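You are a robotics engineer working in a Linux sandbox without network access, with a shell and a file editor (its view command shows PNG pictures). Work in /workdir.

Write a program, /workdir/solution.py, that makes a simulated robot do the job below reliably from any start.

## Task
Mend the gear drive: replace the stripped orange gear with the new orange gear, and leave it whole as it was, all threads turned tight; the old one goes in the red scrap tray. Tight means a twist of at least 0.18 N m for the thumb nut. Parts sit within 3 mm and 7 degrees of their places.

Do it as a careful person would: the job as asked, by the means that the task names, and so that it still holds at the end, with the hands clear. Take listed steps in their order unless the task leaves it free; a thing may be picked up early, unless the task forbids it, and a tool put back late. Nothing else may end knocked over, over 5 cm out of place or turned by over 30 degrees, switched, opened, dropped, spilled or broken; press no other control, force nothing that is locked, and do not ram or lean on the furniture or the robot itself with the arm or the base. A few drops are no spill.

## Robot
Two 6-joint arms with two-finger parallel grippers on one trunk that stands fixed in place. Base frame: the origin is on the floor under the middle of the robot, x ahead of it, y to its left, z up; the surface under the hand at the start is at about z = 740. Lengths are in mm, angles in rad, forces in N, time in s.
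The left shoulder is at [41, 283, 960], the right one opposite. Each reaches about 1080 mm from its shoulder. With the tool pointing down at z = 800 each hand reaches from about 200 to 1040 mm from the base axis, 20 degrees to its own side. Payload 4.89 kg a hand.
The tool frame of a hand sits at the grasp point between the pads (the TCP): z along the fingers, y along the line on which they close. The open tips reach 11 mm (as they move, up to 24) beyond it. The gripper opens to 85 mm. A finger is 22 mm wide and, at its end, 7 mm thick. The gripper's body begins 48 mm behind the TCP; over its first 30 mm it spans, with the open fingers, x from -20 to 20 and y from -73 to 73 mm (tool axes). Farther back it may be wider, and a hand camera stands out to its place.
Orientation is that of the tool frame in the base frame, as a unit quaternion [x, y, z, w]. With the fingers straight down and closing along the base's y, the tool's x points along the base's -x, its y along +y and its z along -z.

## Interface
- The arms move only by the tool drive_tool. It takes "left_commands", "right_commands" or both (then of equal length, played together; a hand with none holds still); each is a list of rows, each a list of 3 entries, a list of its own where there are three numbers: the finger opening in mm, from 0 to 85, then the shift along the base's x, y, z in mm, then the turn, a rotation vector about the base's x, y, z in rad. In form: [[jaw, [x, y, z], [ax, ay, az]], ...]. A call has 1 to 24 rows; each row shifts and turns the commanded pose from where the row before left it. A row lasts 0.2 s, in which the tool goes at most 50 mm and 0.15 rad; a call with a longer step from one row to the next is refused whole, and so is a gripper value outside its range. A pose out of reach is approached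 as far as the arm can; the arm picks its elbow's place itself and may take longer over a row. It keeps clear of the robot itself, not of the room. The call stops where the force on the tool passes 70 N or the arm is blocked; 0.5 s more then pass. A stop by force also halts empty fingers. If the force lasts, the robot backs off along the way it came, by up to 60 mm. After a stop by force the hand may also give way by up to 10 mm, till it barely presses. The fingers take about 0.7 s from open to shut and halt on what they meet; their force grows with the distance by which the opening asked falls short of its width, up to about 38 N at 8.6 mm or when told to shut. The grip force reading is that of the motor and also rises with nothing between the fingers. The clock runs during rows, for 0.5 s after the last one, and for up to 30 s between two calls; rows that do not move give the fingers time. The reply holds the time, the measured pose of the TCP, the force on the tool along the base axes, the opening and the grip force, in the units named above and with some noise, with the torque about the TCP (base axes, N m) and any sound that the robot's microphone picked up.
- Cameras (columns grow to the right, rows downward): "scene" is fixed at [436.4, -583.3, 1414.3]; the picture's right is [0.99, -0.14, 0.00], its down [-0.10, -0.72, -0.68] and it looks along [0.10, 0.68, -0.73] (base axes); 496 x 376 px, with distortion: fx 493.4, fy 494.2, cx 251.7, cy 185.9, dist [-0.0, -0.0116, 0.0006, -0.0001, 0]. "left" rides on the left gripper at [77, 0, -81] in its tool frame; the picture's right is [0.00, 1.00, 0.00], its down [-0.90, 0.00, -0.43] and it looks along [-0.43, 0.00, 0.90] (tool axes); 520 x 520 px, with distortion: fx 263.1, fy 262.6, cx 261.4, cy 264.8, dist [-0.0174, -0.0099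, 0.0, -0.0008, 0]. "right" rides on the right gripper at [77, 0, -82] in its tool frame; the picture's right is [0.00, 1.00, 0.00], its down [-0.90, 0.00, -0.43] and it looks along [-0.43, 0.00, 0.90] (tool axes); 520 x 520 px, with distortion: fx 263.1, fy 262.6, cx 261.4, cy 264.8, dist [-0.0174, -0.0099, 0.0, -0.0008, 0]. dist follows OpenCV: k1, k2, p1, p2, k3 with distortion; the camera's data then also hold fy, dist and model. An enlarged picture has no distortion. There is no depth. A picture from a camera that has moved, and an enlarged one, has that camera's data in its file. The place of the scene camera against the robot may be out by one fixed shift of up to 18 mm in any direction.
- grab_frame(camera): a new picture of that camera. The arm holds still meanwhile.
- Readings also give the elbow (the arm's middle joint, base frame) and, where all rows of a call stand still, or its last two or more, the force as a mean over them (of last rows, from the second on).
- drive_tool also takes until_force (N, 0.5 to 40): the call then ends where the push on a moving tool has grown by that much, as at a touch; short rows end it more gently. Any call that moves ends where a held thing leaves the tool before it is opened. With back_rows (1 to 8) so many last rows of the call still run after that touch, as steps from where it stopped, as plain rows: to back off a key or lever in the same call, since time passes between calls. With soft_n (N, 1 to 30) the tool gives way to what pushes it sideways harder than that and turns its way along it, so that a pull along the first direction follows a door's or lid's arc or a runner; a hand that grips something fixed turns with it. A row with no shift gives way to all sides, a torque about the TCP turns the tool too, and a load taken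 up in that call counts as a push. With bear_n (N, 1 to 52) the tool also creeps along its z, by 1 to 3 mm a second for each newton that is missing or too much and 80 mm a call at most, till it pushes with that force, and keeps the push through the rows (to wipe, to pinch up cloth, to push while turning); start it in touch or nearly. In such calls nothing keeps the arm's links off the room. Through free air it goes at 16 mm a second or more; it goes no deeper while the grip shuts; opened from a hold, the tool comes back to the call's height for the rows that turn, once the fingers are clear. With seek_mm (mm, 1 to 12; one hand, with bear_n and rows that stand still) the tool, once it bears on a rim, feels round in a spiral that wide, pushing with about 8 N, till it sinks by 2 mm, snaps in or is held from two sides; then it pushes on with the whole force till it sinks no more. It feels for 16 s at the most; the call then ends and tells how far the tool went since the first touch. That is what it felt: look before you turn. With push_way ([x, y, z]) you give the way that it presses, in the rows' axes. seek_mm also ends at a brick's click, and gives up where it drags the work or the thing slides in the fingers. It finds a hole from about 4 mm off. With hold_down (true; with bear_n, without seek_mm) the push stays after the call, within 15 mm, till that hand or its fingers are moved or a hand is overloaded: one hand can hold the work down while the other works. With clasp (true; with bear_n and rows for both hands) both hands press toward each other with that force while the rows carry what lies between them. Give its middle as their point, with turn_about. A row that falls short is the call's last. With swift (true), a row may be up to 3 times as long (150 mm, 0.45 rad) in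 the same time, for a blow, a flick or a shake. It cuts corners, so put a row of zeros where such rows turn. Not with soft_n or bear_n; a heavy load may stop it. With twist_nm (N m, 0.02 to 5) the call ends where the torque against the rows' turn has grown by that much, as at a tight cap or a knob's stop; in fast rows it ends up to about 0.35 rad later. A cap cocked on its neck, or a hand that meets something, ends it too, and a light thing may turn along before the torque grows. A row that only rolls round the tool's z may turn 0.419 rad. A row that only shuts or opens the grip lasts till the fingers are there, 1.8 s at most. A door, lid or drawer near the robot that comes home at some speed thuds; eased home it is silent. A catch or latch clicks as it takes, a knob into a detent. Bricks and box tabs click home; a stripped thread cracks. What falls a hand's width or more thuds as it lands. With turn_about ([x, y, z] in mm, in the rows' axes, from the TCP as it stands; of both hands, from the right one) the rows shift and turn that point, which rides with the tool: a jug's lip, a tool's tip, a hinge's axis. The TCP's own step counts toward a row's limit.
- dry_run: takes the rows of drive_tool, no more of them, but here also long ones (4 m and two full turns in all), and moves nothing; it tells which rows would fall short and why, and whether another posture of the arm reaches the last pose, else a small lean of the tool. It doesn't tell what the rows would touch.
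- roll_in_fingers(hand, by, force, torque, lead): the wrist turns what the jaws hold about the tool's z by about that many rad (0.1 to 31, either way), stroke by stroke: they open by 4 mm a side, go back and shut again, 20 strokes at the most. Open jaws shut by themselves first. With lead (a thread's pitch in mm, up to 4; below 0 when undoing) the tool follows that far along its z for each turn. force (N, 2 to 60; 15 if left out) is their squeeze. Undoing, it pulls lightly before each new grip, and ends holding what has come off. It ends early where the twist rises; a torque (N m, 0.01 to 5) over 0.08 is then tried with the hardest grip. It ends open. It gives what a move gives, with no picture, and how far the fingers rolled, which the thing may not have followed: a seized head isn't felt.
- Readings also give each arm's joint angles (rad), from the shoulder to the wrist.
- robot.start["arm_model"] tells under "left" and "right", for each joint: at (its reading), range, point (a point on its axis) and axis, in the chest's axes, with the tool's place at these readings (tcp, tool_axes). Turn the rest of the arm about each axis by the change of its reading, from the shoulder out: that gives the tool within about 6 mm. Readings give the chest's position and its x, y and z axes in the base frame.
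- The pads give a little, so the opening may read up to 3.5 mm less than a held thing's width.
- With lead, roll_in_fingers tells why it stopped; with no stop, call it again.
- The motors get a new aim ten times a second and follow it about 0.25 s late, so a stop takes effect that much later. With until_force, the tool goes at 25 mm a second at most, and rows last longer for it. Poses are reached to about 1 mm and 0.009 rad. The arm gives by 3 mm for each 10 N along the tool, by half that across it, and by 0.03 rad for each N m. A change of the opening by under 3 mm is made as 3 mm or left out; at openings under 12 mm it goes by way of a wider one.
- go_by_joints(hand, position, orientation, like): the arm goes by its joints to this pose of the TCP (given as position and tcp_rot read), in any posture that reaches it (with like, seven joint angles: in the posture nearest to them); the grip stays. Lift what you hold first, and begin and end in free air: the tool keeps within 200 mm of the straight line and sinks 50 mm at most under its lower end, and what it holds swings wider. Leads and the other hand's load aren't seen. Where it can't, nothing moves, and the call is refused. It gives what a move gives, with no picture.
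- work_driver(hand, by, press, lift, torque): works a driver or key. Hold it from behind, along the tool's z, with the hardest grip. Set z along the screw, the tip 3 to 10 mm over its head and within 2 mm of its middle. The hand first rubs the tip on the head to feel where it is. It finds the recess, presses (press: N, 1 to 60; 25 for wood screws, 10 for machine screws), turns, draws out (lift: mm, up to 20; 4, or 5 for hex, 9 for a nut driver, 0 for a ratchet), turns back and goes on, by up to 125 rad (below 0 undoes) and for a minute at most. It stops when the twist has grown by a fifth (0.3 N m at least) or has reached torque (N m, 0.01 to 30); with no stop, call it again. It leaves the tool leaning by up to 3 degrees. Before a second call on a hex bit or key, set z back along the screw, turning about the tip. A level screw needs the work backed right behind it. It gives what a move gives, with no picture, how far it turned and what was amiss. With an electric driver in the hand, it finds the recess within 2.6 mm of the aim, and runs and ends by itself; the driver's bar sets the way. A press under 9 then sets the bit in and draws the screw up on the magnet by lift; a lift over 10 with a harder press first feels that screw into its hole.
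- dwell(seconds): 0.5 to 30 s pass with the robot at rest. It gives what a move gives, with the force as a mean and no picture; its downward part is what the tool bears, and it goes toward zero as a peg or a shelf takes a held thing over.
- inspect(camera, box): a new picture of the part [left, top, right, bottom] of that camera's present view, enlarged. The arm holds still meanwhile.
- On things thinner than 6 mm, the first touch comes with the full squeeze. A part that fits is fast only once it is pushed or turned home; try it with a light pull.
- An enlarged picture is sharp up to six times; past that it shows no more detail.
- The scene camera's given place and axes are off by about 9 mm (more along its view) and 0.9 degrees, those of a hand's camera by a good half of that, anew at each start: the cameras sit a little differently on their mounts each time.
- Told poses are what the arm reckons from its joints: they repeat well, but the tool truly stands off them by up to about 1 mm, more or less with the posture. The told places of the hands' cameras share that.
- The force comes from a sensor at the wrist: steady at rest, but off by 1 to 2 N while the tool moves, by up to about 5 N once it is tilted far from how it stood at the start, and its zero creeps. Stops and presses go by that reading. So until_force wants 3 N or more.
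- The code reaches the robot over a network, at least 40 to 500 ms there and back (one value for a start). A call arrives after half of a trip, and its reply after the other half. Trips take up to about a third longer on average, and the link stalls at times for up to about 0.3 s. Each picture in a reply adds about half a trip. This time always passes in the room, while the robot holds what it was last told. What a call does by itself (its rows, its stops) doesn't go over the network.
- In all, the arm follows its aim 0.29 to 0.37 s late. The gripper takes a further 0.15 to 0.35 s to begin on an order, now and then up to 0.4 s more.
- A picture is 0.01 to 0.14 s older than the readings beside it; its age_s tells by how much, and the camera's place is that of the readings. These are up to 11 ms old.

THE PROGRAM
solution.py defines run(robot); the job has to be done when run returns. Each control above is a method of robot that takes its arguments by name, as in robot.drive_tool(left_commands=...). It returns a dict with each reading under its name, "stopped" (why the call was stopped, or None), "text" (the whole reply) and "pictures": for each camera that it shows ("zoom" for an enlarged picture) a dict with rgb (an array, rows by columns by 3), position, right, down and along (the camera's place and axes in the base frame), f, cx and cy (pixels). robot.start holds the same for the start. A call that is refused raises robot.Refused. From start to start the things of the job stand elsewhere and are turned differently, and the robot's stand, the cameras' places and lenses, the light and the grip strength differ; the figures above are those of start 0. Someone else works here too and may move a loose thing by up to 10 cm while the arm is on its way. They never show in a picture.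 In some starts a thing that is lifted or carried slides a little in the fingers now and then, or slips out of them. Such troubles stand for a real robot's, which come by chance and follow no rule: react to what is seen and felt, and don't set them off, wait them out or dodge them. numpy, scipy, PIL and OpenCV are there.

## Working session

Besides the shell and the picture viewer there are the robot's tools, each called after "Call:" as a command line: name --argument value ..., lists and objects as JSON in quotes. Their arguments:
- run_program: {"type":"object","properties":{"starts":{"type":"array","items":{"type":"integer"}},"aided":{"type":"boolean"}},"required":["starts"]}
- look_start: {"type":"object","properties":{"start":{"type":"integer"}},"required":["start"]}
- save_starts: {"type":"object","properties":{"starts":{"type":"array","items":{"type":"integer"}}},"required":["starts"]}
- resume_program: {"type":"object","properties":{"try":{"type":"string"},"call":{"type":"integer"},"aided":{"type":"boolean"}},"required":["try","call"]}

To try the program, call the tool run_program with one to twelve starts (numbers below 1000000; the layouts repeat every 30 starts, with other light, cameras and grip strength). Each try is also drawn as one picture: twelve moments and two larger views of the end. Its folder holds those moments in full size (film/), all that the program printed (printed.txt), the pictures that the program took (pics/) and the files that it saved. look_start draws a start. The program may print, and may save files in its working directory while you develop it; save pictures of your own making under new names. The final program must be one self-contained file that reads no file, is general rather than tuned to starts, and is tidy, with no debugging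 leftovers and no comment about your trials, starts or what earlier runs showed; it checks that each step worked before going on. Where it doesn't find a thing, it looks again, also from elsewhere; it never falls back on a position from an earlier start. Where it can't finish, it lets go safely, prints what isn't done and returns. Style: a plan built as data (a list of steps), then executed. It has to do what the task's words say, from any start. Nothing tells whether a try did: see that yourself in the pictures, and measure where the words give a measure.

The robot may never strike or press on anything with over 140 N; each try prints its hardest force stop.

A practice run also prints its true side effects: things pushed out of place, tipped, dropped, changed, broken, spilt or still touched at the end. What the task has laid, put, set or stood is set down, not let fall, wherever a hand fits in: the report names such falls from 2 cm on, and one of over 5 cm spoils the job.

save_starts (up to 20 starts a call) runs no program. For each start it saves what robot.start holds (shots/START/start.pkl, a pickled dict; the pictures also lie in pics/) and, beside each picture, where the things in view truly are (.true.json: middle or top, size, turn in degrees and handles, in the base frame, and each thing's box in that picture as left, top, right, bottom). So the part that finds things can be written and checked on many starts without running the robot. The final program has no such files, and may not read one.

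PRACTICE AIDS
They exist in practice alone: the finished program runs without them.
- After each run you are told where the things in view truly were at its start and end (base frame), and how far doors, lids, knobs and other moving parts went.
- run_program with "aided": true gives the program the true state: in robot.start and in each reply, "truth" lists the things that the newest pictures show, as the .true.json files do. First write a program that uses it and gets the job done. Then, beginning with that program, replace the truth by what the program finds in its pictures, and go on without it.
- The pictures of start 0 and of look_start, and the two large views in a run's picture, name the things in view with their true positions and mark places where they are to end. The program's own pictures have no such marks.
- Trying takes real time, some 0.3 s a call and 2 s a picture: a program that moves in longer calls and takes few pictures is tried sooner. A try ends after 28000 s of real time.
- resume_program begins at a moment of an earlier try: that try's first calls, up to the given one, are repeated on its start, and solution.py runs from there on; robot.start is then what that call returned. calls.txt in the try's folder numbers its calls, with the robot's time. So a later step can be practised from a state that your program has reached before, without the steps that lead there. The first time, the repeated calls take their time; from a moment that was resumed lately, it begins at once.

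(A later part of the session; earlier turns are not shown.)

```bash
cd /workdir/dev; cat p2b_map.py p3_hand.py p9_dev.py
```

```text
class ColourMap:
    """What a picture from above shows on a level plane, sorted by colour."""

    def __init__(self, view, z, cell):
        eye = view.camera.t
        height = eye[2] - z
        self.z, self.cell = z, cell
        plane = Pose.level(eye[0] + 0.1 * height, eye[1], z)
        counts = (np.array([0.56, 1.15]) * height / cell).astype(int)
        self.corner = plane.t[:2] - counts * cell
        image, self.inside = view.plan_view(plane, *counts, cell)
        grey = self.inside & (np.ptp(image, axis=2) < 0.25 * image.max(axis=2))
        if grey.any():
            image = image * image[grey].mean() / image[grey].mean(axis=0)
        self.hue, self.saturation, self.value = cv2.cvtColor(image.astype(np.float32), cv2.COLOR_RGB2HSV).transpose(2, 0, 1)

    def cells(self, points):
        return np.round((np.asarray(points)[..., :2] - self.corner) / self.cell).astype(np.int32)

    def places(self, mask):
        return np.argwhere(mask)[:, ::-1] * self.cell + self.corner

    def read(self, layer, points):
        columns, rows = np.moveaxis(self.cells(points), -1, 0)
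        return layer[rows.clip(0, layer.shape[0] - 1), columns.clip(0, layer.shape[1] - 1)]

    def covered_by(self, points, margin=0.0):
        """The cells within `margin` of the points' convex hull."""
        mask = np.zeros(self.inside.shape, np.uint8)
        cv2.fillConvexPoly(mask, cv2.convexHull(self.cells(points)), 1)
        return self.room(mask == 0) <= margin

    def room(self, free):
        """How far each cell lies from the nearest one that is not free."""
        return cv2.distanceTransform(free.astype(np.uint8), cv2.DIST_L2, 5) * self.cell

    def coloured(self, hue, spread):
        near = np.abs((self.hue - hue + 180) % 360 - 180) < spread
        return self.inside & near & (self.saturation > 0.35) & (self.value > 45)

    def patches(self, mask, thinnest):
        """The connected patches of a mask, largest first, without what is thinner than so many mm."""
        brush = np.ones((int(thinnest / self.cell) | 1,) * 2, np.uint8)
        count, labels, stats, _ = cv2.connectedComponentsWithStats(
            cv2.morphologyEx(mask.astype(np.uint8), cv2.MORPH_OPEN, brush))
        return [labels == k for k in sorted(range(1, count), key=lambda k: -stats[k, cv2.CC_STAT_AREA])[:6]]

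    def board(self):
        """The cells of the black board, and those of them that something stands on."""
        grey = self.inside & (self.saturation < 0.3)
        levels = self.value[grey].clip(0, 255).astype(np.uint8)
        if len(levels) < 1000:
            raise Trouble("the board is not in view")
        split = cv2.threshold(levels, 0, 255, cv2.THRESH_OTSU)[0]
        dark = np.median(levels[levels <= split])
        even = cv2.morphologyEx(self.value, cv2.MORPH_GRADIENT, np.ones((3, 3))) < 0.22 * self.value
        patches = self.patches(grey & even & (self.value < (dark + 2 * split) / 3), 14)
        if not patches or patches[0].sum() * self.cell ** 2 < 40000:
            raise Trouble("the board is not in view")
        board = self.covered_by(self.places(patches[0]))
        return board, board & (((self.saturation > 0.3) & (self.value > 45)) | (self.value > split))

    def tray(self, area):
        """The pose of the red tray's rim, within or next to an area, or None. Its x runs along the longer side."""
        for patch in self.patches(self.coloured(0, 14) & self.covered_by(area, 70), 3):
            middle, sides, angle = cv2.minAreaRect(self.places(patch).astype(np.float32))
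            if 92 < min(sides) < 125 and 103 < max(sides) < 135 and patch.sum() * self.cell ** 2 > 0.55 * np.prod(sides):
                return Pose.level(*middle, self.z, angle * DEG + (sides[1] > sides[0]) * np.pi / 2)
        return None


class Ground:
    """The heights of the table, the board and the things that are known to stand there, on the cells of a map."""

    def __init__(self, grid, board, floor):
        self.grid, self.widened = grid, {}
        x = grid.corner[0] + grid.cell * np.arange(board.shape[1])
        # Beyond the board's far edge the hand has to keep off the leaflet, which leans away from it.
        beyond = np.clip(2.7 * (x - grid.places(board)[:, 0].max() - 15), 0, 270)
        self.heights = np.where(board, floor, TABLE_TOP + beyond).astype(np.float32)

    def add(self, cells, top):
        self.heights[cells] = np.maximum(self.heights[cells], top)

    def add_block(self, points):
        self.add(self.grid.covered_by(points), points[:, 2].max())

    def __call__(self, points, margin=0):
        if margin not in self.widened:
            brush = cv2.getStructuringElement(cv2.MORPH_ELLIPSE, (2 * round(margin / self.grid.cell) + 1,) * 2)
            self.widened[margin] = cv2.dilate(self.heights, brush)
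        return self.grid.read(self.widened[margin], points)


# ---------------------------------------------------------------- the hand

OPEN = 85.0
STILL = [0.0, 0.0, 0.0]
STROKE = 288 * DEG      # eight flats of a nut, well within the wrist's range


def tip_reach(opening):
    """How far the finger tips reach beyond the TCP."""
    return np.sqrt(57.5 ** 2 - (opening / 2 - 5.5) ** 2) - 33.0


FINGER_POINTS = 240


def hand_points(width, margin):
    """Points all over the hand, first those that its fingers sweep as they close by `margin` on a thing."""
    tip, outer = -tip_reach(width), width / 2 + margin
    fingers = [lattice(np.linspace(-11, 11, 6), np.linspace(width / 2 + 1, outer + thickness, 5), [tip + height])
               for height, thickness in ((0, 7), (10, 8), (20, 10), (35, 20))]
    body = lattice(np.linspace(-20, 20, 7), np.linspace(-outer - 32, outer + 32, 21), [46])
    camera = lattice(np.linspace(-102, -52, 7), np.linspace(-25, 25, 7), [64])
    wrist = [circle(45, z=z, count=12)[:, 0] for z in (90, 150, 220, 300)]
    return np.vstack([*fingers, *(finger * [1, -1, 1] for finger in fingers), body, camera, *wrist])


class Hand:
    """The right hand and its camera. Its pose is level when the fingers point down and close along y."""

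    def __init__(self, robot):
        self.robot = robot
        self.jaw = OPEN
        self.read(robot.start)
        self.mount_error = Pose()
        self.wide = View(robot.start["pictures"]["right"], self.mount_error)
        self.mount = self.pose.inverse() * self.wide.told

    def read(self, reply):
        joints = reply["right_joint angles"]
        self.pose = Pose(reply["right_position"], Rotation.from_quat(reply["right_tcp_rot"]).as_matrix() * [-1, 1, -1])
        self.heading = joints[0]    # the yaw at which the wrist stands in the middle of its range
        self.yaw = nearest(self.pose.yaw, 2 * np.pi, joints[0] - joints[-1])
        self.gap = reply["right_finger_gap"]

    def play(self, rows, **options):
        """Run the rows. Gives why they were stopped, or None."""
        for first in range(0, len(rows), 24):
            reply = self.robot.drive_tool(right_commands=rows[first:first + 24], **options)
            self.read(reply)
            if reply["stopped"]:
                return reply["stopped"]
        return None

    def drive(self, rows):
        stopped = self.play(rows)
        if stopped:
            raise Trouble(f"the arm was stopped ({stopped})")

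    def rows_along(self, *poses, pace=40.0):
        """Rows that lead from here through the poses, never turning the wrist past its end."""
        rows, start, start_yaw = [], self.pose, self.yaw
        for end in poses:
            end_yaw = nearest(end.yaw, 2 * np.pi, self.heading)
            shift, swing, tip = end.t - start.t, end_yaw - start_yaw, end.lean - start.lean
            count = int(max(np.linalg.norm(shift) / pace, (abs(swing) + np.linalg.norm(tip)) / 0.135)) + 1
            axes = [turned(start.lean + tip * s) @ turned((start_yaw + swing * s) * UP) for s in np.linspace(0, 1, count + 1)]
            rows += [[self.jaw, (shift / count).tolist(), Rotation.from_matrix(b @ a.T).as_rotvec().tolist()]
                     for a, b in zip(axes, axes[1:])]
            start, start_yaw = end, end_yaw
        return rows

    def rest(self, count):
        return [[self.jaw, STILL, STILL]] * count

    def move(self, *poses, pace=40.0, rest=0):
        self.drive(self.rows_along(*poses, pace=pace) + self.rest(rest))

    def settle(self, pose, span=0.0):
        """Come to a pose more exactly than one move does; `span` is the half length of what is held.

        The arm does not follow very small steps, so each correction goes with a short hop.
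        """
        for _ in range(6):
            ends = [[-span, 0, 0], [span, 0, 0]]
            error = np.linalg.norm((self.pose.at(ends) - pose.at(ends))[:, :2], axis=1).max()
            if error < 0.4 + span / 400 and abs(self.pose.t[2] - pose.t[2]) < 1.0:
                return
            self.move(pose.raised(4), pose, rest=2)
        if error > 2.5:
            raise Trouble("the arm does not reach its place")

    def feel(self, way, pace, force=5.0, direction=UP):
        """Go straight up or down until something is touched. Tells whether it was."""
        count = int(abs(way) / pace) + 1
        return bool(self.play([[self.jaw, (direction * way / count).tolist(), STILL]] * count, until_force=force))

    def roll_rows(self, angle, rise=0.0, pace=0.41):
        count = int(abs(angle) / pace) + 1
        return [[self.jaw, [0, 0, rise / count], [0, 0, angle / count]]] * count

    def grip_row(self, opening):
        self.jaw = float(opening)
        return self.rest(1)

    def grip(self, opening):
        self.drive(self.grip_row(opening))

    def steady_twist(self):
        """The torque about the vertical, as a mean of some readings at rest."""
        return np.mean([self.robot.dwell(seconds=0.5)["right_moment"][2] for _ in range(2)])

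    def reaches(self, pose, above):
        """Whether the arm can go to a height above the pose and come down to it."""
        swing = (nearest(pose.yaw, 2 * np.pi, self.heading) - self.yaw) * UP
        tip = Rotation.from_matrix(pose.axes @ (turned(swing) @ self.pose.axes).T).as_rotvec()
        rows = [[self.jaw, STILL, swing.tolist()],
                [self.jaw, (pose.at_height(above).t - self.pose.t).tolist(), tip.tolist()],
                [self.jaw, [0, 0, pose.t[2] - above], STILL]]
        return "fall short" not in self.robot.dry_run(right_commands=rows)["text"]

    def picture(self, box):
        reply = self.robot.inspect(camera="right", box=[int(side) for side in box])
        return View(reply["pictures"]["zoom"], self.mount_error)

    def whole_view(self):
        return self.picture([0, 0, *self.wide.rgb.shape[1::-1]])

    def zoom(self, point, half):
        """An enlarged picture of what lies within `half` mm of a point."""
        size = min(self.wide.rgb.shape[:2])
        seen = (self.pose * self.mount * self.mount_error).inverse().at(point)
        depth = max(seen[2], 30.0)
        half = np.clip(self.wide.focal * half * np.linalg.norm(seen) / depth ** 2, size / 12, size / 2)
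        middle = np.clip(self.wide.centre + self.wide.focal * seen[:2] / depth, half, size - half)
        return self.picture([*(middle - half), *(middle + half)])

    def pose_in(self, view):
        """Where the hand stood when it took a picture."""
        return view.told * self.mount.inverse()


# ---- development only
import json, traceback
LOG = open("trace.txt", "w")
STATE = {}
def fmt(x):
    if isinstance(x, Pose): return "(%.1f %.1f %.1f y%.1f l%.1f,%.1f)" % (*x.t, x.yaw / DEG, *(x.lean[:2] / DEG))
    if isinstance(x, Kind): return {id(NUT): "nut", id(STRIP): "strip", id(NEW_GEAR): "new", id(OLD_GEAR): "old"}[id(x)]
    if isinstance(x, Job): return "drive %s tray %s" % (fmt(x.drive), fmt(x.tray))
    if isinstance(x, (float, np.floating)): return "%.2f" % x
    if isinstance(x, (tuple, np.ndarray)): return "[" + " ".join(map(fmt, x)) + "]"
    return str(x)
def trace(*a):
    LOG.write("%d %.0f " % (STATE.get("n", 0), STATE.get("t", 0)) + " ".join(map(fmt, a)) + "\n"); LOG.flush()
class Spy:
    def __init__(self, robot): self.r = robot; self.start = robot.start; self.Refused = robot.Refused
    def __getattr__(self, name):
        def call(**kw):
            STATE["n"] = STATE.get("n", 0) + 1
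            o = getattr(self.r, name)(**kw); STATE["t"] = o.get("clock", STATE.get("t", 0))
            if o.get("stopped"): trace("  stop:", o["stopped"][11:75].replace("(right hand)", ""), o.get("right_force"), o.get("right_moment"), o.get("right_position"))
            if name == "drive_tool":
                for l in o["text"].split("\n"):
                    if l and not l.startswith(("left", "right", "chest", "clock", "stopped")): trace("  text:", l)
            return o
        return call
_run, _print = run, print
def print(*a): trace("!!", *a); _print(int(STATE.get("t", 0)), *a)
def run(robot):
    try: _run(Spy(robot))
    except Exception: print(traceback.format_exc()[-1200:])
```

```bash
cd /workdir/dev; cat p4_parts.py
```

```text
# ---------------------------------------------------------------- the drive and its parts

# The drive's frame has its origin on the board under the drive's middle; y runs from the blue gear to the green.
BLUE_PEG, ORANGE_PEG, GREEN_PEG = -46.45, 4.3, 47.1
STUDS = (-92.0, 92.0)
GEAR_TOP, POST_TOP, STRIP_TOP, PEG_TOP, STUD_TOP = 39.0, 42.0, 47.0, 48.0, 59.0
TIGHT_NUT_TOP, LOOSE_NUT_TOP = 62.0, 67.8
PITCH = 1.0
TRAY_FLOOR, TRAY_RIM, TRAY_HALF = 4.0, 24.0, np.array([55.0, 50.0])

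PEG_TIPS = np.vstack([circle(1.5, y, PEG_TOP, 16) for y in (BLUE_PEG, ORANGE_PEG, GREEN_PEG)])
POSTS = np.vstack([rectangle(13, 11, y, POST_TOP) for y in STUDS])


def stud_outline(y, eye):
    return np.vstack([circle(2.05, y, STUD_TOP, 16), post_sides(3.0, y, np.arange(STRIP_TOP + 2, STUD_TOP - 2), eye)])


def drive_blocks():
    """What stays on the board while the drive is apart, as the tops of blocks in the drive's frame."""
    boxes = [(52, 65, 0, 6), (25, 118, 0, 6), (42, 108, 0, 9), *((13, 11, y, POST_TOP) for y in STUDS)]
    discs = [(29.5, BLUE_PEG, GEAR_TOP), (21.5, GREEN_PEG, GEAR_TOP), (9, ORANGE_PEG, 30),
             *((3, y, PEG_TOP) for y in (BLUE_PEG, ORANGE_PEG, GREEN_PEG)), *((3, y, STUD_TOP) for y in STUDS)]
    motor = lattice([-21, 46], [36, 58], [28])
    return [rectangle(*box)[:, 0] for box in boxes] + [circle(*disc)[:, 0] for disc in discs] + [motor]


class Kind:
    """What a sort of part looks like and how it is gripped. Its frame sits in the middle of its top face."""

    def __init__(self, rim, holes, thickness, period, width, closing, least_score, least_support, cell, dark=False):
        self.rim, self.thickness = rim, thickness
        self.period = period                # the turn after which it looks the same
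        self.width = width                  # between the fingers
        self.closing = closing              # a direction in which they close well, as an angle from its x axis
        self.least_score, self.least_support = least_score, least_support
        self.cell = cell                    # of the plan view in which it is matched
        self.dark = dark
        self.outline = np.vstack([rim, holes])
        self.edges = solid_edges(rim, holes, thickness)
        self.points = self.edges[:, 0]
        self.radius = np.linalg.norm(rim[:, 0], axis=1).max()
        self.span = np.abs(holes[:, 0, 1]).max() - holes[:, 0, 0].max()     # from its middle to its outer holes
        self.core = rim[::len(rim) // 16, 0] * [0.6, 0.9 if self.span > 1 else 0.6, 0] - thickness / 2 * UP

    def yaws(self, cell, spread=np.inf):
        """The turns to try in a match, up to `spread` to either side."""
        spread = min(spread, self.period / 2)
        return np.linspace(-spread, spread, int(spread * self.radius / cell) + 2)

    def holds(self):
        """Places and directions for closing the fingers on it, and whether that is by its faces."""
        angles = np.arange(self.closing % self.period, np.pi - 1e-6, self.period)
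        for y in np.linspace(-self.span, self.span, 9 if self.span > 1 else 1):
            for across in [np.array([np.cos(angle), np.sin(angle), 0]) for angle in angles] + [UP]:
                yield np.array([0, y, -self.thickness / 2]), across, across is UP

    def face_up(self, pose):
        """The pose, or the equal one that has the other face on top."""
        return pose if pose.axes[2, 2] >= 0 else self.flipped(pose)

    def flipped(self, pose):
        return pose * Pose(-self.thickness * UP, turned([0, np.pi, 0]))


NEW_GEAR = Kind(gear_outline(12), circle(3.5), thickness=9.0, period=30 * DEG, width=53.5, closing=15 * DEG,
                least_score=0.45, least_support=0.65, cell=0.4)
OLD_GEAR = Kind(gear_outline(12), circle(3.5), thickness=9.0, period=30 * DEG, width=55.0, closing=0.0,
                least_score=0.28, least_support=0.55, cell=0.4)
NUT = Kind(polygon([(14 * np.cos(k * 36 * DEG), 14 * np.sin(k * 36 * DEG)) for k in range(10)]), circle(3.33, count=36),
           thickness=15.0, period=36 * DEG, width=26.5, closing=94.5 * DEG,
           least_score=0.42, least_support=0.6, cell=0.35, dark=True)
STRIP = Kind(rectangle(10, 106, spacing=3), np.vstack([circle(3.75, y) for y in (*STUDS, BLUE_PEG, ORANGE_PEG, GREEN_PEG)]),
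             thickness=5.0, period=360 * DEG, width=20.0, closing=0.0, least_score=0.55, least_support=0.6, cell=0.6)


@dataclass
class Part:
    name: str
    kind: Kind
    along: float            # its place along the drive
    home_top: float         # its top when it is fitted, above the board
    rest_top: float         # its top when it is merely put on its peg or stud
    pose: Pose = None       # where it was last seen lying, or where it was lost


def looks_right(views, kind, pose):
    """Whether what lies there has the part's colour. Only the stripped gear has brown stubs beside its teeth."""
    shades, steps = [], [0.0]
    for view in views:
        colours, inside = view.sample(pose.at(kind.core[None]), view.smooth)
        shades += darkness(colours)[inside].tolist()
        colours, inside = view.sample(pose.at(circle(17.2, count=216)[None, :, 0]), view.smooth)
        if inside.all():
            shade = np.log(colours[0].sum(axis=1) + 1)
            sharp = 1.5 * (np.roll(shade, 1) - np.roll(shade, -1)) - 0.5 * (np.roll(shade, 3) - np.roll(shade, -3))
            steps.append(np.sort(np.abs(sharp))[-9])
    trace("looks", np.mean(shades), max(steps))
    if kind in (NEW_GEAR, OLD_GEAR) and (max(steps) > 0.18) != (kind is OLD_GEAR):
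        return False
    return bool(shades) and (np.mean(shades) > 0.5) == kind.dark


def locate(views, kind, guess, reach, rises=(0.0,), spread=np.inf):
    """The pose of a part that lies much as in a guess, or None. `rises` are the heights to try, counted from it."""
    yaws = kind.yaws(kind.cell, spread)
    if kind is STRIP:
        yaws = np.r_[yaws, yaws + np.pi]
    score, pose = max((match(views, kind.outline, guess * Pose((0, 0, rise)), reach, yaws, kind.cell) for rise in rises),
                      key=lambda found: found[0])
    pose, support, _ = fit(views, kind.outline, pose, [3, 3, 3, 0.06, 0.06, 0.1], (2.0, 1.2, 0.8, 0.5, 0.4))
    trace("locate", kind, score, support, pose)
    return pose if score > kind.least_score and support > kind.least_support else None


def tumbles(kind, near, ground, chance, count=240000):
    """Random places and orientations in which a part that fell near a pose may have come to rest on the ground."""
    roll = np.where(chance.random(count) < 0.2, np.pi / 2, chance.normal(0, 28 * DEG, count))
    yaw, pitch, spin = chance.uniform(-np.pi, np.pi, count), np.zeros(count), chance.uniform(-np.pi, np.pi, count)
    if kind is STRIP:
        yaw, pitch, spin = near.yaw + 0.2 * chance.standard_t(2, count), chance.normal(0, 7 * DEG, count), pitch
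    axes = Rotation.from_euler("ZXY", np.stack([yaw, pitch, roll], axis=1)).as_matrix() @ turned(spin[:, None] * UP)
    places = np.c_[near.t[:2] + chance.normal(0, 42, (count, 2)).clip(-110, 110), np.zeros(count)]
    corners = kind.points[::len(kind.points) // 40].T
    for batch in np.array_split(np.arange(count), count // 5000):
        points = (axes[batch] @ corners).transpose(0, 2, 1) + places[batch, None]
        resting = (ground(points) - points[..., 2]).max(axis=1)
        lowest = (ground(points).min(axis=1) - points[..., 2].min(axis=1))
        places[batch, 2] = resting + (lowest - resting) * chance.uniform(-1.5, 1, len(batch)).clip(0, 1)
    return places, axes


def grasps(kind, pose, ground):
    """Poses of the hand for gripping a part, best first, each with the width there and the opening to come with.

    `ground(points, margin)` gives the height of the other things under points or within a margin of them.
    """
    body = pose.at(kind.points)
    wanted = min(kind.thickness + 1.8, 12.5)
    overlaps = np.arange(wanted, 1.9, -0.4)
    choices = []
    for place, across, by_faces in kind.holds():
        across = pose.axes @ across
        for follow in (0.0, 0.5, 1.0) if abs(across[2]) > 0.1 else (0.0,):
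            line = unit(across * [1, 1, follow] + 1e-9)
            askew = np.arccos(min(line @ across, 1.0))
            if askew > 50 * DEG or abs(line[2]) > 0.7:
                continue
            for y, lean in ((sign * line, lean * DEG) for sign in (1, -1) for lean in (0, 8, 15, 22, -15)):
                z = unit(UP - y[2] * y)
                frame = Pose(pose.at(place), np.array([np.cross(y, z), y, z]).T @ turned([0, lean, 0]))
                between = frame.inverse().at(body)
                between = between[np.abs(between[:, 0]) < 11]
                left, right = between[:, 1].min(), between[:, 1].max()
                top = min(np.percentile(between[np.abs(between[:, 1] - side) < 0.8, 2], 75) for side in (left, right))
                flush = frame * Pose((0, (left + right) / 2, top + tip_reach(right - left)))
                cost = (frame.tilt / 8 + askew / 15) / DEG + abs(place[1]) / 30 + 3 * by_faces + abs(frame.yaw - 0.1) ** 2 / 4
                for margin in (7.0, 3.0) if abs(frame.yaw) < 2.2 else ():
                    points = flush.at(hand_points(right - left, margin)) - overlaps[:, None, None] * frame.axes[:, 2]
                    clear = (points[..., 2] - ground(points, 0)).min(axis=1) > 0.7
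                    if clear.any():
                        deepest = clear.argmax()
                        crowded = sum((points[deepest, :, 2] < ground(points[deepest], room)).any() for room in (2, 4, 8))
                        choices.append((cost + 0.5 * deepest * 0.4 + 0.8 * crowded + (margin < 7),
                                        flush * Pose((0, 0, -overlaps[deepest])), right - left, right - left + 2 * margin))
    return [choice[1:] for choice in sorted(choices, key=lambda choice: choice[0])]
```

```bash
cd /workdir/dev; cat p5_job.py
```

```text
# ---------------------------------------------------------------- the job

BOARD_TOP = 748.0       # roughly, until it has been felt
CARRY = 102.0           # a height of the TCP above the board at which all that is carried clears the drive
OVERVIEW = 352.0
BRISK, GENTLE = 3.6, 1.2    # mm a row: where no touch is expected, and where one is
LOOKOUTS = [(500, -110), (420, -110), (600, -110), (500, -300), (500, 80)]
TOUR = [(20, -110), (80, 0), (20, 110), (-70, 0)]
LEFT_HAND_REST = np.array([350.0, 520.0, 1100.0])
CALIBRATION_VIEWS = [(0, 0, 250, 0), (15, -90, 112, 0), (15, 90, 112, 0), (0, 0, 102, 1.7), (0, 0, 102, 0), (0, 0, 102, -1.7)]
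SEATING_OFFSETS = [(0, 0, 0), (0, 0, 0), (0.9, 0, 0.05), (-0.9, 0, -0.05), (0, 0.9, 0.1), (0, -0.9, -0.1)]
SNUG, TIGHT, PROOF = 0.1, 0.28, 0.24    # N m: to run a nut down, to tighten it, and what it then has to withstand


class Job:
    def __init__(self, robot):
        self.robot = robot
        self.hand = Hand(robot)
        self.chance = np.random.default_rng(0)
        self.floor = BOARD_TOP
        self.parts = {part.name: part for part in (
            Part("first nut", NUT, STUDS[0], TIGHT_NUT_TOP, LOOSE_NUT_TOP),
            Part("second nut", NUT, STUDS[1], TIGHT_NUT_TOP, LOOSE_NUT_TOP),
            Part("strip", STRIP, 0.0, STRIP_TOP, STRIP_TOP),
            Part("old gear", OLD_GEAR, ORANGE_PEG, GEAR_TOP, GEAR_TOP),
            Part("new gear", NEW_GEAR, ORANGE_PEG, GEAR_TOP, GEAR_TOP))}
        self.map = self.board = self.taken = None
        self.drive = self.tray = None
        self.mesh_yaw = 0.0
        self.carried = self.held = None     # the part in the hand, and its pose in the hand's frame
        self.held_gap = 0.0

    # ---- getting about

    def lowest_point(self):
        """The height of the lowest point of the finger tips and what they hold."""
        hand = self.hand
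        points = lattice([-11, 11], [-hand.gap / 2 - 7, hand.gap / 2 + 7], [-tip_reach(hand.gap)])
        if self.carried is not None:
            points = np.vstack([points, self.held.at(self.carried.kind.points)])
        return hand.pose.at(points)[:, 2].min()

    @property
    def carry_height(self):
        return self.floor + max(CARRY, STUD_TOP + 12 + self.hand.pose.t[2] - self.lowest_point())

    def rise(self):
        """Go up to the carrying height; empty fingers are first drawn back the way they point."""
        start = self.hand.pose
        if start.t[2] < self.carry_height - 3:
            way = [start * Pose((0, 0, 20))] if self.carried is None and start.tilt > 4 * DEG else [start]
            self.hand.move(*way, way[0].at_height(max(self.carry_height, way[0].t[2])), pace=20)

    def travel(self, pose, rest=0):
        """Go to a pose, or to the carrying height above it if it is lower."""
        self.rise()
        self.hand.move(pose.at_height(max(pose.t[2], self.carry_height)), rest=rest)
        self.check_hold()

    def lower(self, way, direction=UP):
        """Come down so far through what should be free air."""
        if self.hand.feel(-way, BRISK, force=6, direction=direction):
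            self.check_hold()
            raise Trouble("something is in the way")

    # ---- looking at the board and the drive

    def survey(self):
        """Map the board from above, looking from one place after another, and find the drive if it is not known."""
        known = [] if self.drive is None else [self.drive.t[:2] - (20, 0)]
        for place in known + LOOKOUTS:
            try:
                self.survey_from(place)
                if np.linalg.norm(self.drive.t[:2] - (20, 0) - place) > 40:
                    self.survey_from(self.drive.t[:2] - (20, 0))
                return
            except Trouble as trouble:
                self.check_hold()
                failure = trouble
        raise failure

    def survey_from(self, place):
        self.clear_view()
        self.travel(Pose.level(*place, self.floor + OVERVIEW), rest=1)
        view = self.hand.whole_view()
        colours = ColourMap(view, self.floor, 2.0)
        board, taken = colours.board()
        if self.drive is None:
            self.drive = self.spot_drive(ColourMap(view, self.floor + GEAR_TOP, 1.5), colours.places(board))
        self.map, self.board, self.taken = colours, board, taken
        self.tray = ColourMap(view, self.floor + TRAY_RIM, 1.5).tray(colours.places(board))
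        trace("survey", self)

    def clear_view(self):
        """Have empty fingers open wide on the next move, so that they hide little."""
        self.rise()
        if self.carried is None:
            self.hand.jaw = OPEN

    def spot_drive(self, colours, area):
        """The drive's rough pose, by its blue and green gears."""
        blue, green = (colours.places(colours.coloured(hue, 25) & colours.covered_by(area)) for hue in (212, 90))
        if min(len(blue), len(green)) >= 10:
            blue, green = (np.median(spot, axis=0) for spot in (blue, green))
            if abs(np.linalg.norm(green - blue) - (GREEN_PEG - BLUE_PEG)) < 20:
                return self.drive_between(blue, green)
        raise Trouble("the drive is not in view")

    def drive_between(self, blue, green):
        yaw = np.arctan2(blue[0] - green[0], green[1] - blue[1])
        return Pose.level(*blue[:2], self.floor, yaw) * Pose((0, -BLUE_PEG, 0))

    def on_drive(self, part):
        """Whether a part was last seen on its peg or studs."""
        return part.pose is not None and part.pose.t[2] > self.floor + 30 and \
            np.linalg.norm(part.pose.t[:2] - self.drive.at([0, part.along, 0])[:2]) < 6

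    def look_at_drive(self):
        """Measure the drive's pose and the turn at which the orange gear meshes. Gives the pictures."""
        for attempt, ahead in enumerate((20, 0, 20)):
            if attempt == 2:
                self.drive = None
                self.survey()
            self.clear_view()
            self.travel(Pose.level(*(self.drive.t[:2] + (ahead, 0)), self.floor + 112), rest=3)
            views = [self.hand.zoom(self.drive.at([0, y, POST_TOP]), 44) for y in (-72, 0, 72)]
            if self.measure_drive(views):
                return views
        raise Trouble("the drive cannot be made out")

    def measure_drive(self, views):
        flat = [2, 2, FIXED, FIXED, FIXED, 0.1]
        gears = []
        for teeth, y in ((13, BLUE_PEG), (9, GREEN_PEG)):
            shape = gear_outline(teeth)
            score, pose = match(views, shape, self.drive * Pose((0, y, GEAR_TOP)), 16, np.arange(0, 360 / teeth, 2) * DEG, 0.4)
            trace("drive gear", teeth, score)
            if score < 0.25:
                return False
            gears.append(fit(views, shape, pose, flat)[0])
        blue, green = gears
        if abs(np.linalg.norm(green.t - blue.t) - (GREEN_PEG - BLUE_PEG)) > 2:
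            return False
        fitted = [part for part in self.parts.values() if self.on_drive(part) and part is not self.carried]
        shown = [y for y in STUDS if not any(part.kind is NUT and part.along == y for part in fitted)]
        posts = [] if self.parts["strip"] in fitted else [POSTS]
        drive = fit(views, PEG_TIPS, self.drive_between(blue.t, green.t), [0.6, 0.6, FIXED, FIXED, FIXED, 0.01], (0.9, 0.6, 0.4))[0]
        drive, support, _ = fit(views, lambda eye: np.vstack([PEG_TIPS, *posts, *(stud_outline(y, eye) for y in shown)]),
                                drive, [0.6, 0.6, 0.3, FIXED, FIXED, 0.01], (0.6, 0.4, 0.3))
        trace("drive", drive, support)
        if support < 0.4:
            return False
        self.drive = drive
        # The orange gear meshes with yaw 0 when both neighbours turn a gap toward it, and follows either's turn.
        turns = [-(gear.yaw - drive.yaw - facing - np.pi / teeth) * teeth
                 for gear, teeth, facing in ((blue, 13, np.pi / 2), (green, 9, -np.pi / 2))]
        self.mesh_yaw = np.angle(np.exp(1j * np.array(turns)).sum()) / 12
        return True

    def look_at_tray(self):
        """Measure the tray from close above."""
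        for height in (CARRY, 150, 200):
            if self.tray is None:
                self.survey()
            if self.tray is not None:
                self.clear_view()
                self.travel(Pose.level(self.tray.t[0] + 55, self.tray.t[1], self.floor + height), rest=1)
                self.tray = ColourMap(self.hand.whole_view(), self.floor + TRAY_RIM, 1.0).tray(self.map.places(self.board))
                trace("tray", self.tray)
            if self.tray is not None:
                return
        raise Trouble("the scrap tray is nowhere to be seen")

    def in_tray(self, part):
        if self.tray is None:
            return False
        corners = self.tray.inverse().at(part.pose.at(part.kind.points))
        return (np.abs(corners[:, :2]) < TRAY_HALF).all() and corners[:, 2].mean() < -6

    def ground(self, leave_out):
        """The heights of all that is known to stand about, but for one part."""
        ground = Ground(self.map, self.board, self.floor)
        if self.tray is not None:
            inner, outer = (self.map.covered_by(self.tray.at(rectangle(*TRAY_HALF + extra)[:, 0])) for extra in (-7, 2))
            ground.add(outer, self.floor + TRAY_FLOOR)
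            ground.add(outer & ~inner, self.floor + TRAY_RIM)
        for block in drive_blocks():
            ground.add_block(self.drive.at(block))
        for part in self.others(leave_out):
            ground.add_block(part.pose.at(part.kind.points))
        return ground

    def others(self, part):
        return [other for other in self.parts.values() if other is not part and other.pose is not None]

    # ---- finding parts

    def views_of(self, kind, pose, reach):
        if kind is STRIP:
            return [self.hand.zoom(pose.at([0, y, 0]), 56 + reach) for y in (-53, 53)]
        return [self.hand.zoom(pose.t, kind.radius + reach)]

    def look_closely(self, part, guess, reach=20.0, rises=(0.0,)):
        """Look from just above a guess for a part that lies level. Tells whether it is there, and notes its pose."""
        kind = part.kind
        self.clear_view()
        self.travel(Pose.level(*guess.t[:2], self.carry_height), rest=3)
        views = self.views_of(kind, guess, reach)
        pose = locate(views, kind, Pose.level(*guess.t, guess.yaw), reach, rises, 8 * DEG if kind is STRIP else np.inf)
        if pose is None or pose.tilt > 4 * DEG or not looks_right(views, kind, pose):
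            return False
        if abs(pose.t[2] - guess.t[2]) < 1.5:
            pose = fit(views, kind.outline, Pose.level(*pose.t[:2], guess.t[2], pose.yaw), [2, 2, FIXED, FIXED, FIXED, 0.1])[0]
        part.pose = pose
        return True

    def search_board(self, part, rises, aside=(0, 0)):
        """Search the whole board for a part that lies level. Gives the likeliest places if it was at none of them."""
        kind = part.kind
        self.survey()
        area = self.map.places(self.board)
        low, high = area.min(axis=0) - 30, area.max(axis=0) + 30
        plane = Pose.level(*(low + high) / 2, self.floor + kind.thickness)
        self.travel(self.hand.pose.nudged([*aside, 0, 0, 0, 0]), rest=1)
        views = [self.hand.zoom([*(low + (high - low) * (u, v)), plane.t[2]], 105)
                 for u in (1 / 4, 3 / 4) for v in (1 / 8, 3 / 8, 5 / 8, 7 / 8)]
        cell, tried = 2 * kind.cell, []
        for _ in range(2):
            avoid = [other.pose.t for other in self.others(part)] + [guess.t for guess in tried]
            score, guess = match(views, kind.outline, plane, (high - low) / 2, kind.yaws(cell, np.pi / 2), cell, avoid)
            trace("search", part.name, score, guess)
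            if self.look_closely(part, guess, 24.0, rises):
                return []
            tried.append(guess)
        return tried

    def look_round(self, kind, place, reach, scale):
        """Pictures of a place from several sides."""
        area = self.map.places(self.board)[:, 0]
        views = []
        for x, y in scale * np.array(TOUR):
            x = np.clip(place[0] + x, area.min() + 70, area.max() - 10)
            self.travel(Pose.level(x, place[1] + y, self.floor + 60 + 130 * scale), rest=3)
            views.append(self.hand.zoom(place, kind.radius + reach))
        return views

    def search_tumbled(self, part, near):
        """Search round a place for a part that may lie on other things, at any tilt. Tells whether it was found."""
        kind = part.kind
        self.clear_view()
        views = self.look_round(kind, [*near.t[:2], self.floor + 20], 100, 1.0)
        places, axes = tumbles(kind, near, self.ground(part), self.chance)
        avoid = [other.pose.t for other in self.others(part) if other.kind.thickness == kind.thickness]
        score, pose = hunt(views, kind, places, axes, avoid, self.chance)
        trace("hunt", part.name, near, score, pose)
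        views = self.look_round(kind, pose.t, 14, 0.5)
        score, pose = hunt(views, kind, np.tile(pose.t, (600, 1)), np.tile(pose.axes, (600, 1, 1)), avoid, self.chance)
        pose, support, _ = fit(views, lambda eye: outline_seen(kind.edges, eye), kind.face_up(pose), [2, 2, 2, 0.1, 0.1, 0.1])
        trace("tumbled", part.name, score, support, pose)
        if support < 0.45 or not looks_right(views, kind, pose):
            return False
        part.pose = pose
        return True

    def find(self, part, rises=(0.0, 4.0, -4.0)):
        """Find a part: where it was last seen, level anywhere on the board, or else wherever it has fallen."""
        last = part.pose
        if last is not None and last.tilt < 4 * DEG and self.look_closely(part, last, 12.0 if self.on_drive(part) else 20.0, rises):
            return
        for aside in ((0, 0), (-60, -120), (0, 120)):
            guesses = self.search_board(part, rises, aside)
            if not guesses:
                return
            if last is not None and any(self.search_tumbled(part, near) for near in (last, guesses[0])):
                return
        if last is not None:
            for x, y in ((x, y) for y in (-90, 90, -250, 250) for x in (-100, 40)):
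                if self.search_tumbled(part, self.drive * Pose((x, y, 0))):
                    return
        raise Trouble(f"the {part.name} is nowhere to be seen")

    def look_in_hand(self):
        """Measure how the carried part sits between the fingers. Tells whether it is seen to be held squarely."""
        self.check_hold()
        kind = self.carried.kind
        guess = self.hand.pose * self.held
        for reach, rises in ((5.0, (0.0, -2.5)), (14.0, (0.0, -3.0, 3.0, -6.0, 6.0, -9.0))) if self.holds_squarely() else ():
            views = self.views_of(kind, guess, reach + 2)
            pose = locate(views, kind, guess, reach, rises, 2 * DEG if kind is STRIP else np.inf)
            if pose is not None:
                self.held = self.hand.pose_in(views[0]).inverse() * pose
                trace("held", self.carried.name, self.held, self.hand.gap)
< truncated lines 295-435 >
...TROKE):
        """With the fingers open round a nut, turn the wrist back for a stroke in a direction, square to the flats."""
        hand = self.hand
        yaw = nearest(nut.pose.yaw + NUT.closing - np.pi / 2, NUT.period, hand.heading - direction * swing / 2)
        hand.drive(hand.grip_row(NUT.width + 12) + hand.roll_rows(yaw - hand.yaw, self.floor + height - hand.pose.t[2]))

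    def grip_nut(self, nut):
        self.hand.grip(NUT.width - 16)
        if abs(self.hand.gap - NUT.width) > 3.5:
            raise Trouble(f"the fingers missed the {nut.name}")

    def stroke(self, nut, direction, height, **options):
        """Turn a nut by one stroke, up its stud (1) or down it (-1). Tells whether the twist stopped it."""
        hand = self.hand
        self.wind_back(nut, direction, height)
        self.grip_nut(nut)
        before = hand.yaw
        stopped = hand.play(hand.roll_rows(direction * STROKE, direction * PITCH * STROKE / (2 * np.pi)), **options)
        nut.pose = nut.pose.nudged([0, 0, PITCH * (hand.yaw - before) / (2 * np.pi), 0, 0, hand.yaw - before])
        return bool(stopped)

    def straddle(self, nut, height):
        """Bring the open fingers down round a nut on its stud."""
        hand = self.hand
        if hand.pose.t[2] > self.floor + height + 12 and not self.look_closely(nut, nut.pose, 12.0, (0.0, 3.0, -3.0, 6.0, -6.0)):
            raise Trouble(f"the {nut.name} is not on its stud")
        hand.grip(NUT.width + 15)
        over = Pose.level(*nut.pose.t[:2], self.floor + height, hand.yaw)
        hand.move(over.at_height(hand.pose.t[2]))
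        self.lower(hand.pose.t[2] - over.t[2])
        hand.settle(over)

    # ---- the steps of the plan

    def clear_left_hand(self):
        shift = LEFT_HAND_REST - self.robot.dwell(seconds=0.5)["left_position"]
        rows = [[OPEN, [0, 0, shift[2] / 4], STILL]] * 4 + [[OPEN, [shift[0] / 18, shift[1] / 18, 0], STILL]] * 18
        if np.linalg.norm(self.robot.drive_tool(left_commands=rows)["left_position"] - LEFT_HAND_REST) > 30:
            raise Trouble("the left hand did not get there")
        self.hand.move(self.hand.pose.at_height(self.floor + OVERVIEW))

    def find_roughly(self, name):
        """Find a part while the camera's mounting error is still unknown."""
        self.find(self.parts[name], rises=np.arange(-15, 16, 3.0))

    def feel_board(self, name):
        """Touch the board beside a part to learn its height."""
        hand = self.hand
        hand.jaw = 30.0
        for place in self.free_places(NUT, self.parts[name].pose.t):
            pose = Pose.level(*place, self.floor + tip_reach(hand.jaw))
            if hand.reaches(pose.raised(-15), self.carry_height):
                self.travel(pose)
                self.lower(hand.pose.t[2] - pose.t[2] - 12)
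                if hand.feel(-24, GENTLE, force=4) and abs(hand.pose.t[2] - pose.t[2]) < 8:
                    self.floor = hand.pose.t[2] - tip_reach(hand.gap) + 0.2
                    trace("floor", self.floor)
                    self.rise()
                    return
        raise Trouble("the board was not felt")

    def calibrate(self, name):
        """Work out how the camera truly sits on the hand from several views of one part."""
        part = self.parts[name]
        self.hand.mount_error = Pose()
        self.find_roughly(name)
        guess = Pose.level(*part.pose.t[:2], self.floor + part.kind.thickness, part.pose.yaw)
        views, rows, gaps = [], [], []
        for x, y, z, yaw in CALIBRATION_VIEWS:
            self.travel(Pose.level(guess.t[0] + x, guess.t[1] + y, self.floor + z, yaw), rest=3)
            view = self.hand.zoom(guess.t, 48)
            seen = locate([view], part.kind, guess, 24.0, np.arange(-15, 16, 3.0), 3 * DEG)
            if seen is None:
                raise Trouble(f"the {name} is no longer where it was")
            ray, axes = seen.t - view.camera.t, view.told.axes
            across = np.eye(3) - np.outer(unit(ray), unit(ray))
            views.append(view)
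            rows.append(np.hstack([across[:, :2], -across @ axes, -np.cross(ray, across) @ axes]))
            gaps.append(across @ (seen.t - guess.t))
        rows.append(np.diag(0.3 / np.array([50, 50, 5, 5, 5, 0.01, 0.01, 0.01])))
        rough = np.linalg.lstsq(np.vstack(rows), np.concatenate(gaps + [np.zeros(8)]), rcond=None)[0]
        pose, support, error = fit(views, part.kind.outline, guess.nudged(np.r_[rough[:2], 0, 0, 0, 0]),
                                   [5, 5, FIXED, FIXED, FIXED, 0.1], (2, 1.5, 1, 0.7, 0.5, 0.5), Pose().nudged(rough[2:]))
        trace("calibrated", pose, support, "MOUNT", json.dumps([*error.t, *Rotation.from_matrix(error.axes).as_rotvec()]))
        if support < 0.7:
            raise Trouble(f"the views of the {name} do not agree")
        part.pose, self.hand.mount_error = pose, error

    def study_drive(self, *names):
        """Measure the drive and note that the named parts are on it."""
        self.drive = None
        self.survey()
        for _ in range(2):
            for part in map(self.parts.get, names):
                part.pose = self.drive * Pose((0, part.along, part.home_top))
            self.look_at_drive()

    def unscrew(self, name):
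        """Turn a nut until it sits loose on its stud."""
        nut = self.parts[name]
        grip_height = TIGHT_NUT_TOP + 11.5
        self.straddle(nut, grip_height)
        spare = 3
        for count in range(16):
            if self.stroke(nut, 1, grip_height + min(0.7 * count, 5.0)):
                raise Trouble(f"the {name} does not turn")
            if self.nut_top(nut) > LOOSE_NUT_TOP - 0.8:
                if spare == 0:
                    break
                spare -= 1
        else:
            raise Trouble(f"the {name} does not come up")
        self.hand.grip(NUT.width + 15)
        self.nut_top(nut)
        self.rise()

    def lay_aside(self, name):
        """Move a part from the drive to the board."""
        part = self.parts[name]
        if self.carried is None:
            self.survey()
        for _ in range(4):
            if self.carried is None:
                self.find(part)
                if part.pose.tilt < 4 * DEG and part.pose.t[2] < self.floor + part.kind.thickness + 2:
                    return
                self.pick_up(part)
            self.put_on_board()
        raise Trouble(f"the {name} does not come to lie on the board")

    def scrap(self, name):
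        """Lay a part in the middle of the tray."""
        part = self.parts[name]
        try:
            self.take(part)
        except Trouble:
            if self.carried is not None or not self.in_tray(part):
                raise
            self.recover()
        else:
            self.look_at_tray()
            hand = Pose.level(0, 0, 0, nearest(self.tray.yaw + np.pi / 2, np.pi, 0.1))
            goal = Pose.level(*self.tray.t[:2], self.floor + TRAY_FLOOR + part.kind.thickness, (hand * self.held).yaw)
            self.set_down(goal * self.held.inverse(), self.floor + TRAY_FLOOR)
        self.check_scrapped(name)

    def check_scrapped(self, name):
        part = self.parts[name]
        self.find(part)
        self.look_at_tray()
        if not self.in_tray(part):
            raise Trouble(f"the {name} is not in the tray")

    def seat(self, part, top):
        """A part's pose on its peg or studs, with its top at a height above the board."""
        return self.drive * Pose.level(0, part.along, top, self.mesh_yaw if part.kind is NEW_GEAR else 0.0)

    def put_on(self, name):
        """Put a part on its peg or studs. It is let go only once it is seen to be right down."""
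        part, hand = self.parts[name], self.hand
        kind = part.kind
        entry = (PEG_TOP if kind is NEW_GEAR else STUD_TOP) - (part.rest_top - kind.thickness)
        self.take(part)
        for x, y, turn in SEATING_OFFSETS:
            self.look_at_drive()
            seat = self.seat(part, part.rest_top).nudged([x, y, 0, 0, 0, turn * (kind is NEW_GEAR)])
            target = self.hand_for(seat, 0.0 if kind is NUT else self.drive.yaw + np.pi / 2)
            self.travel(target)
            self.lower(hand.pose.t[2] - target.t[2] - entry - 7)
            if not self.look_in_hand():
                break
            target = self.hand_for(seat, hand.yaw)
            hand.settle(target.raised(entry + 2.5), kind.span)
            trace("settled", hand.pose, target)
            hand.feel(-entry - 6, 2)
            if not self.look_in_hand():
                break
            proud = (hand.pose * self.held).t[2] - seat.t[2]
            trace("proud", name, proud, hand.pose, target)
            if abs(proud) < 1.3:
                self.release()
                if kind is not NUT:
                    self.check_fitted(name)
                return
            hand.feel(entry + 4 - proud, 4, force=8)
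        self.put_on_board()
        raise Trouble(f"the {name} does not go on as it is held")

    def screw_down(self, name):
        """Run a nut down its stud until it is snug on the strip."""
        nut = self.parts[name]
        grip_height = TIGHT_NUT_TOP + 12.5
        self.straddle(nut, grip_height + 2)
        top, stalls = self.nut_top(nut), 0
        for _ in range(20):
            stopped = self.stroke(nut, -1, max(grip_height, top + 9), twist_nm=SNUG)
            top = self.nut_top(nut)
            if stopped and top < TIGHT_NUT_TOP + 1.0:
                return
            stalls = stalls + 1 if stopped else 0
            if stalls == 2:
                self.stroke(nut, 1, max(grip_height, top + 9))
                stalls = 0
        raise Trouble(f"the {name} does not go down")

    def tighten(self, name):
        """Turn a nut slowly until it withstands a steady twist."""
        nut, hand = self.parts[name], self.hand
        if hand.pose.t[2] > self.floor + TIGHT_NUT_TOP + 25:
            self.straddle(nut, TIGHT_NUT_TOP + 12)
        for _ in range(6):
            hand.grip(NUT.width + 12)
            self.nut_top(nut)
            self.wind_back(nut, -1, TIGHT_NUT_TOP + 12, swing=1.0)
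            zero = hand.steady_twist()
            self.grip_nut(nut)
            if not hand.play(hand.roll_rows(-0.9, pace=0.04), twist_nm=TIGHT):
                continue
            for _ in range(6):
                hand.drive(hand.roll_rows(-0.04))
                twist = zero - hand.steady_twist()
                trace("proof", twist, zero, hand.gap, hand.yaw / DEG)
                if twist > PROOF and self.nut_top(nut) < TIGHT_NUT_TOP + 1.0:
                    hand.grip(NUT.width + 15)
                    self.rise()
                    return
        raise Trouble(f"the {name} does not get tight")

    def check_fitted(self, *names):
        """See that parts are in their places on the drive."""
        views = self.look_at_drive()
        for part in map(self.parts.get, names):
            home = self.seat(part, part.home_top)
            pose = locate(views, part.kind, home, 5.0, spread=2 * DEG if part.kind is STRIP else np.inf)
            trace("fitted", part.name, pose and home.inverse() * pose)
            if pose is None or np.linalg.norm(pose.t - home.t) > 2.5 or pose.tilt > 4 * DEG or \
                    (part.kind is STRIP and abs((home.inverse() * pose).yaw) > 3 * DEG):
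                raise Trouble(f"the {part.name} is not in its place")
            part.pose = pose

    def withdraw(self):
        self.clear_view()
        self.travel(Pose.level(self.hand.pose.t[0] - 60, self.hand.pose.t[1], self.floor + OVERVIEW))

    # ---- when something goes wrong

    def recover(self):
        """Get the hand clear after a trouble, keeping hold of what it still has."""
        hand = self.hand
        try:
            hand.read(self.robot.dwell(seconds=0.5))
            self.check_hold()
        except Trouble:
            pass
        if self.carried is None and hand.gap > 3:
            hand.play(hand.grip_row(min(OPEN, max(hand.jaw, hand.gap + 10 * (hand.jaw < hand.gap - 2)))))
        if hand.pose.t[2] < self.carry_height - 3:
            hand.feel(self.carry_height - hand.pose.t[2], 5, force=10)

    def give_up(self):
        """Put down what is held, and clear the hand."""
        for action in (self.put_on_board, self.put_on_board, self.put_down_here):
            if self.carried is not None:
                try:
                    action()
                except (Trouble, self.robot.Refused):
                    self.recover()
        try:
            self.withdraw()
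        except (Trouble, self.robot.Refused) as trouble:
            print(f"The hand is not clear: {trouble}")

    def put_down_here(self):
        self.hand.feel(TABLE_TOP - self.hand.pose.t[2], 2)
        self.release()


# Each step: what it is for, the method that does it, and the parts it is about.
PLAN = [
    ("move the left hand out of the way", Job.clear_left_hand, ()),
    ("find the new gear", Job.find_roughly, ("new gear",)),
    ("feel the height of the board", Job.feel_board, ("new gear",)),
    ("calibrate the hand's camera", Job.calibrate, ("new gear",)),
    ("measure the drive", Job.study_drive, ("first nut", "second nut", "strip", "old gear")),
    ("unscrew the first nut", Job.unscrew, ("first nut",)),
    ("lay the first nut aside", Job.lay_aside, ("first nut",)),
    ("unscrew the second nut", Job.unscrew, ("second nut",)),
    ("lay the second nut aside", Job.lay_aside, ("second nut",)),
    ("lay the strip aside", Job.lay_aside, ("strip",)),
    ("put the stripped gear in the scrap tray", Job.scrap, ("old gear",)),
    ("put the new gear on its peg", Job.put_on, ("new gear",)),
    ("put the strip back", Job.put_on, ("strip",)),
    ("put the second nut on its stud", Job.put_on, ("second nut",)),
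    ("screw the second nut down", Job.screw_down, ("second nut",)),
    ("tighten the second nut", Job.tighten, ("second nut",)),
    ("put the first nut on its stud", Job.put_on, ("first nut",)),
    ("screw the first nut down", Job.screw_down, ("first nut",)),
    ("tighten the first nut", Job.tighten, ("first nut",)),
    ("check that the drive is whole", Job.check_fitted, ("strip", "first nut", "second nut")),
    ("check that the stripped gear lies in the tray", Job.check_scrapped, ("old gear",)),
    ("draw the hand clear", Job.withdraw, ()),
]
ATTEMPTS = 6


def run(robot):
    job = Job(robot)
    for number, (purpose, action, names) in enumerate(PLAN):
        for _ in range(ATTEMPTS):
            try:
                trace("step", purpose)
                action(job, *names)
                break
            except (Trouble, robot.Refused) as trouble:
                print(f"Trouble while trying to {purpose}: {trouble}")
                job.recover()
        else:
            job.give_up()
            print("Not done: " + "; ".join(step[0] for step in PLAN[number:]))
            return
    print("The drive is mended and the stripped gear lies in the scrap tray.")
```

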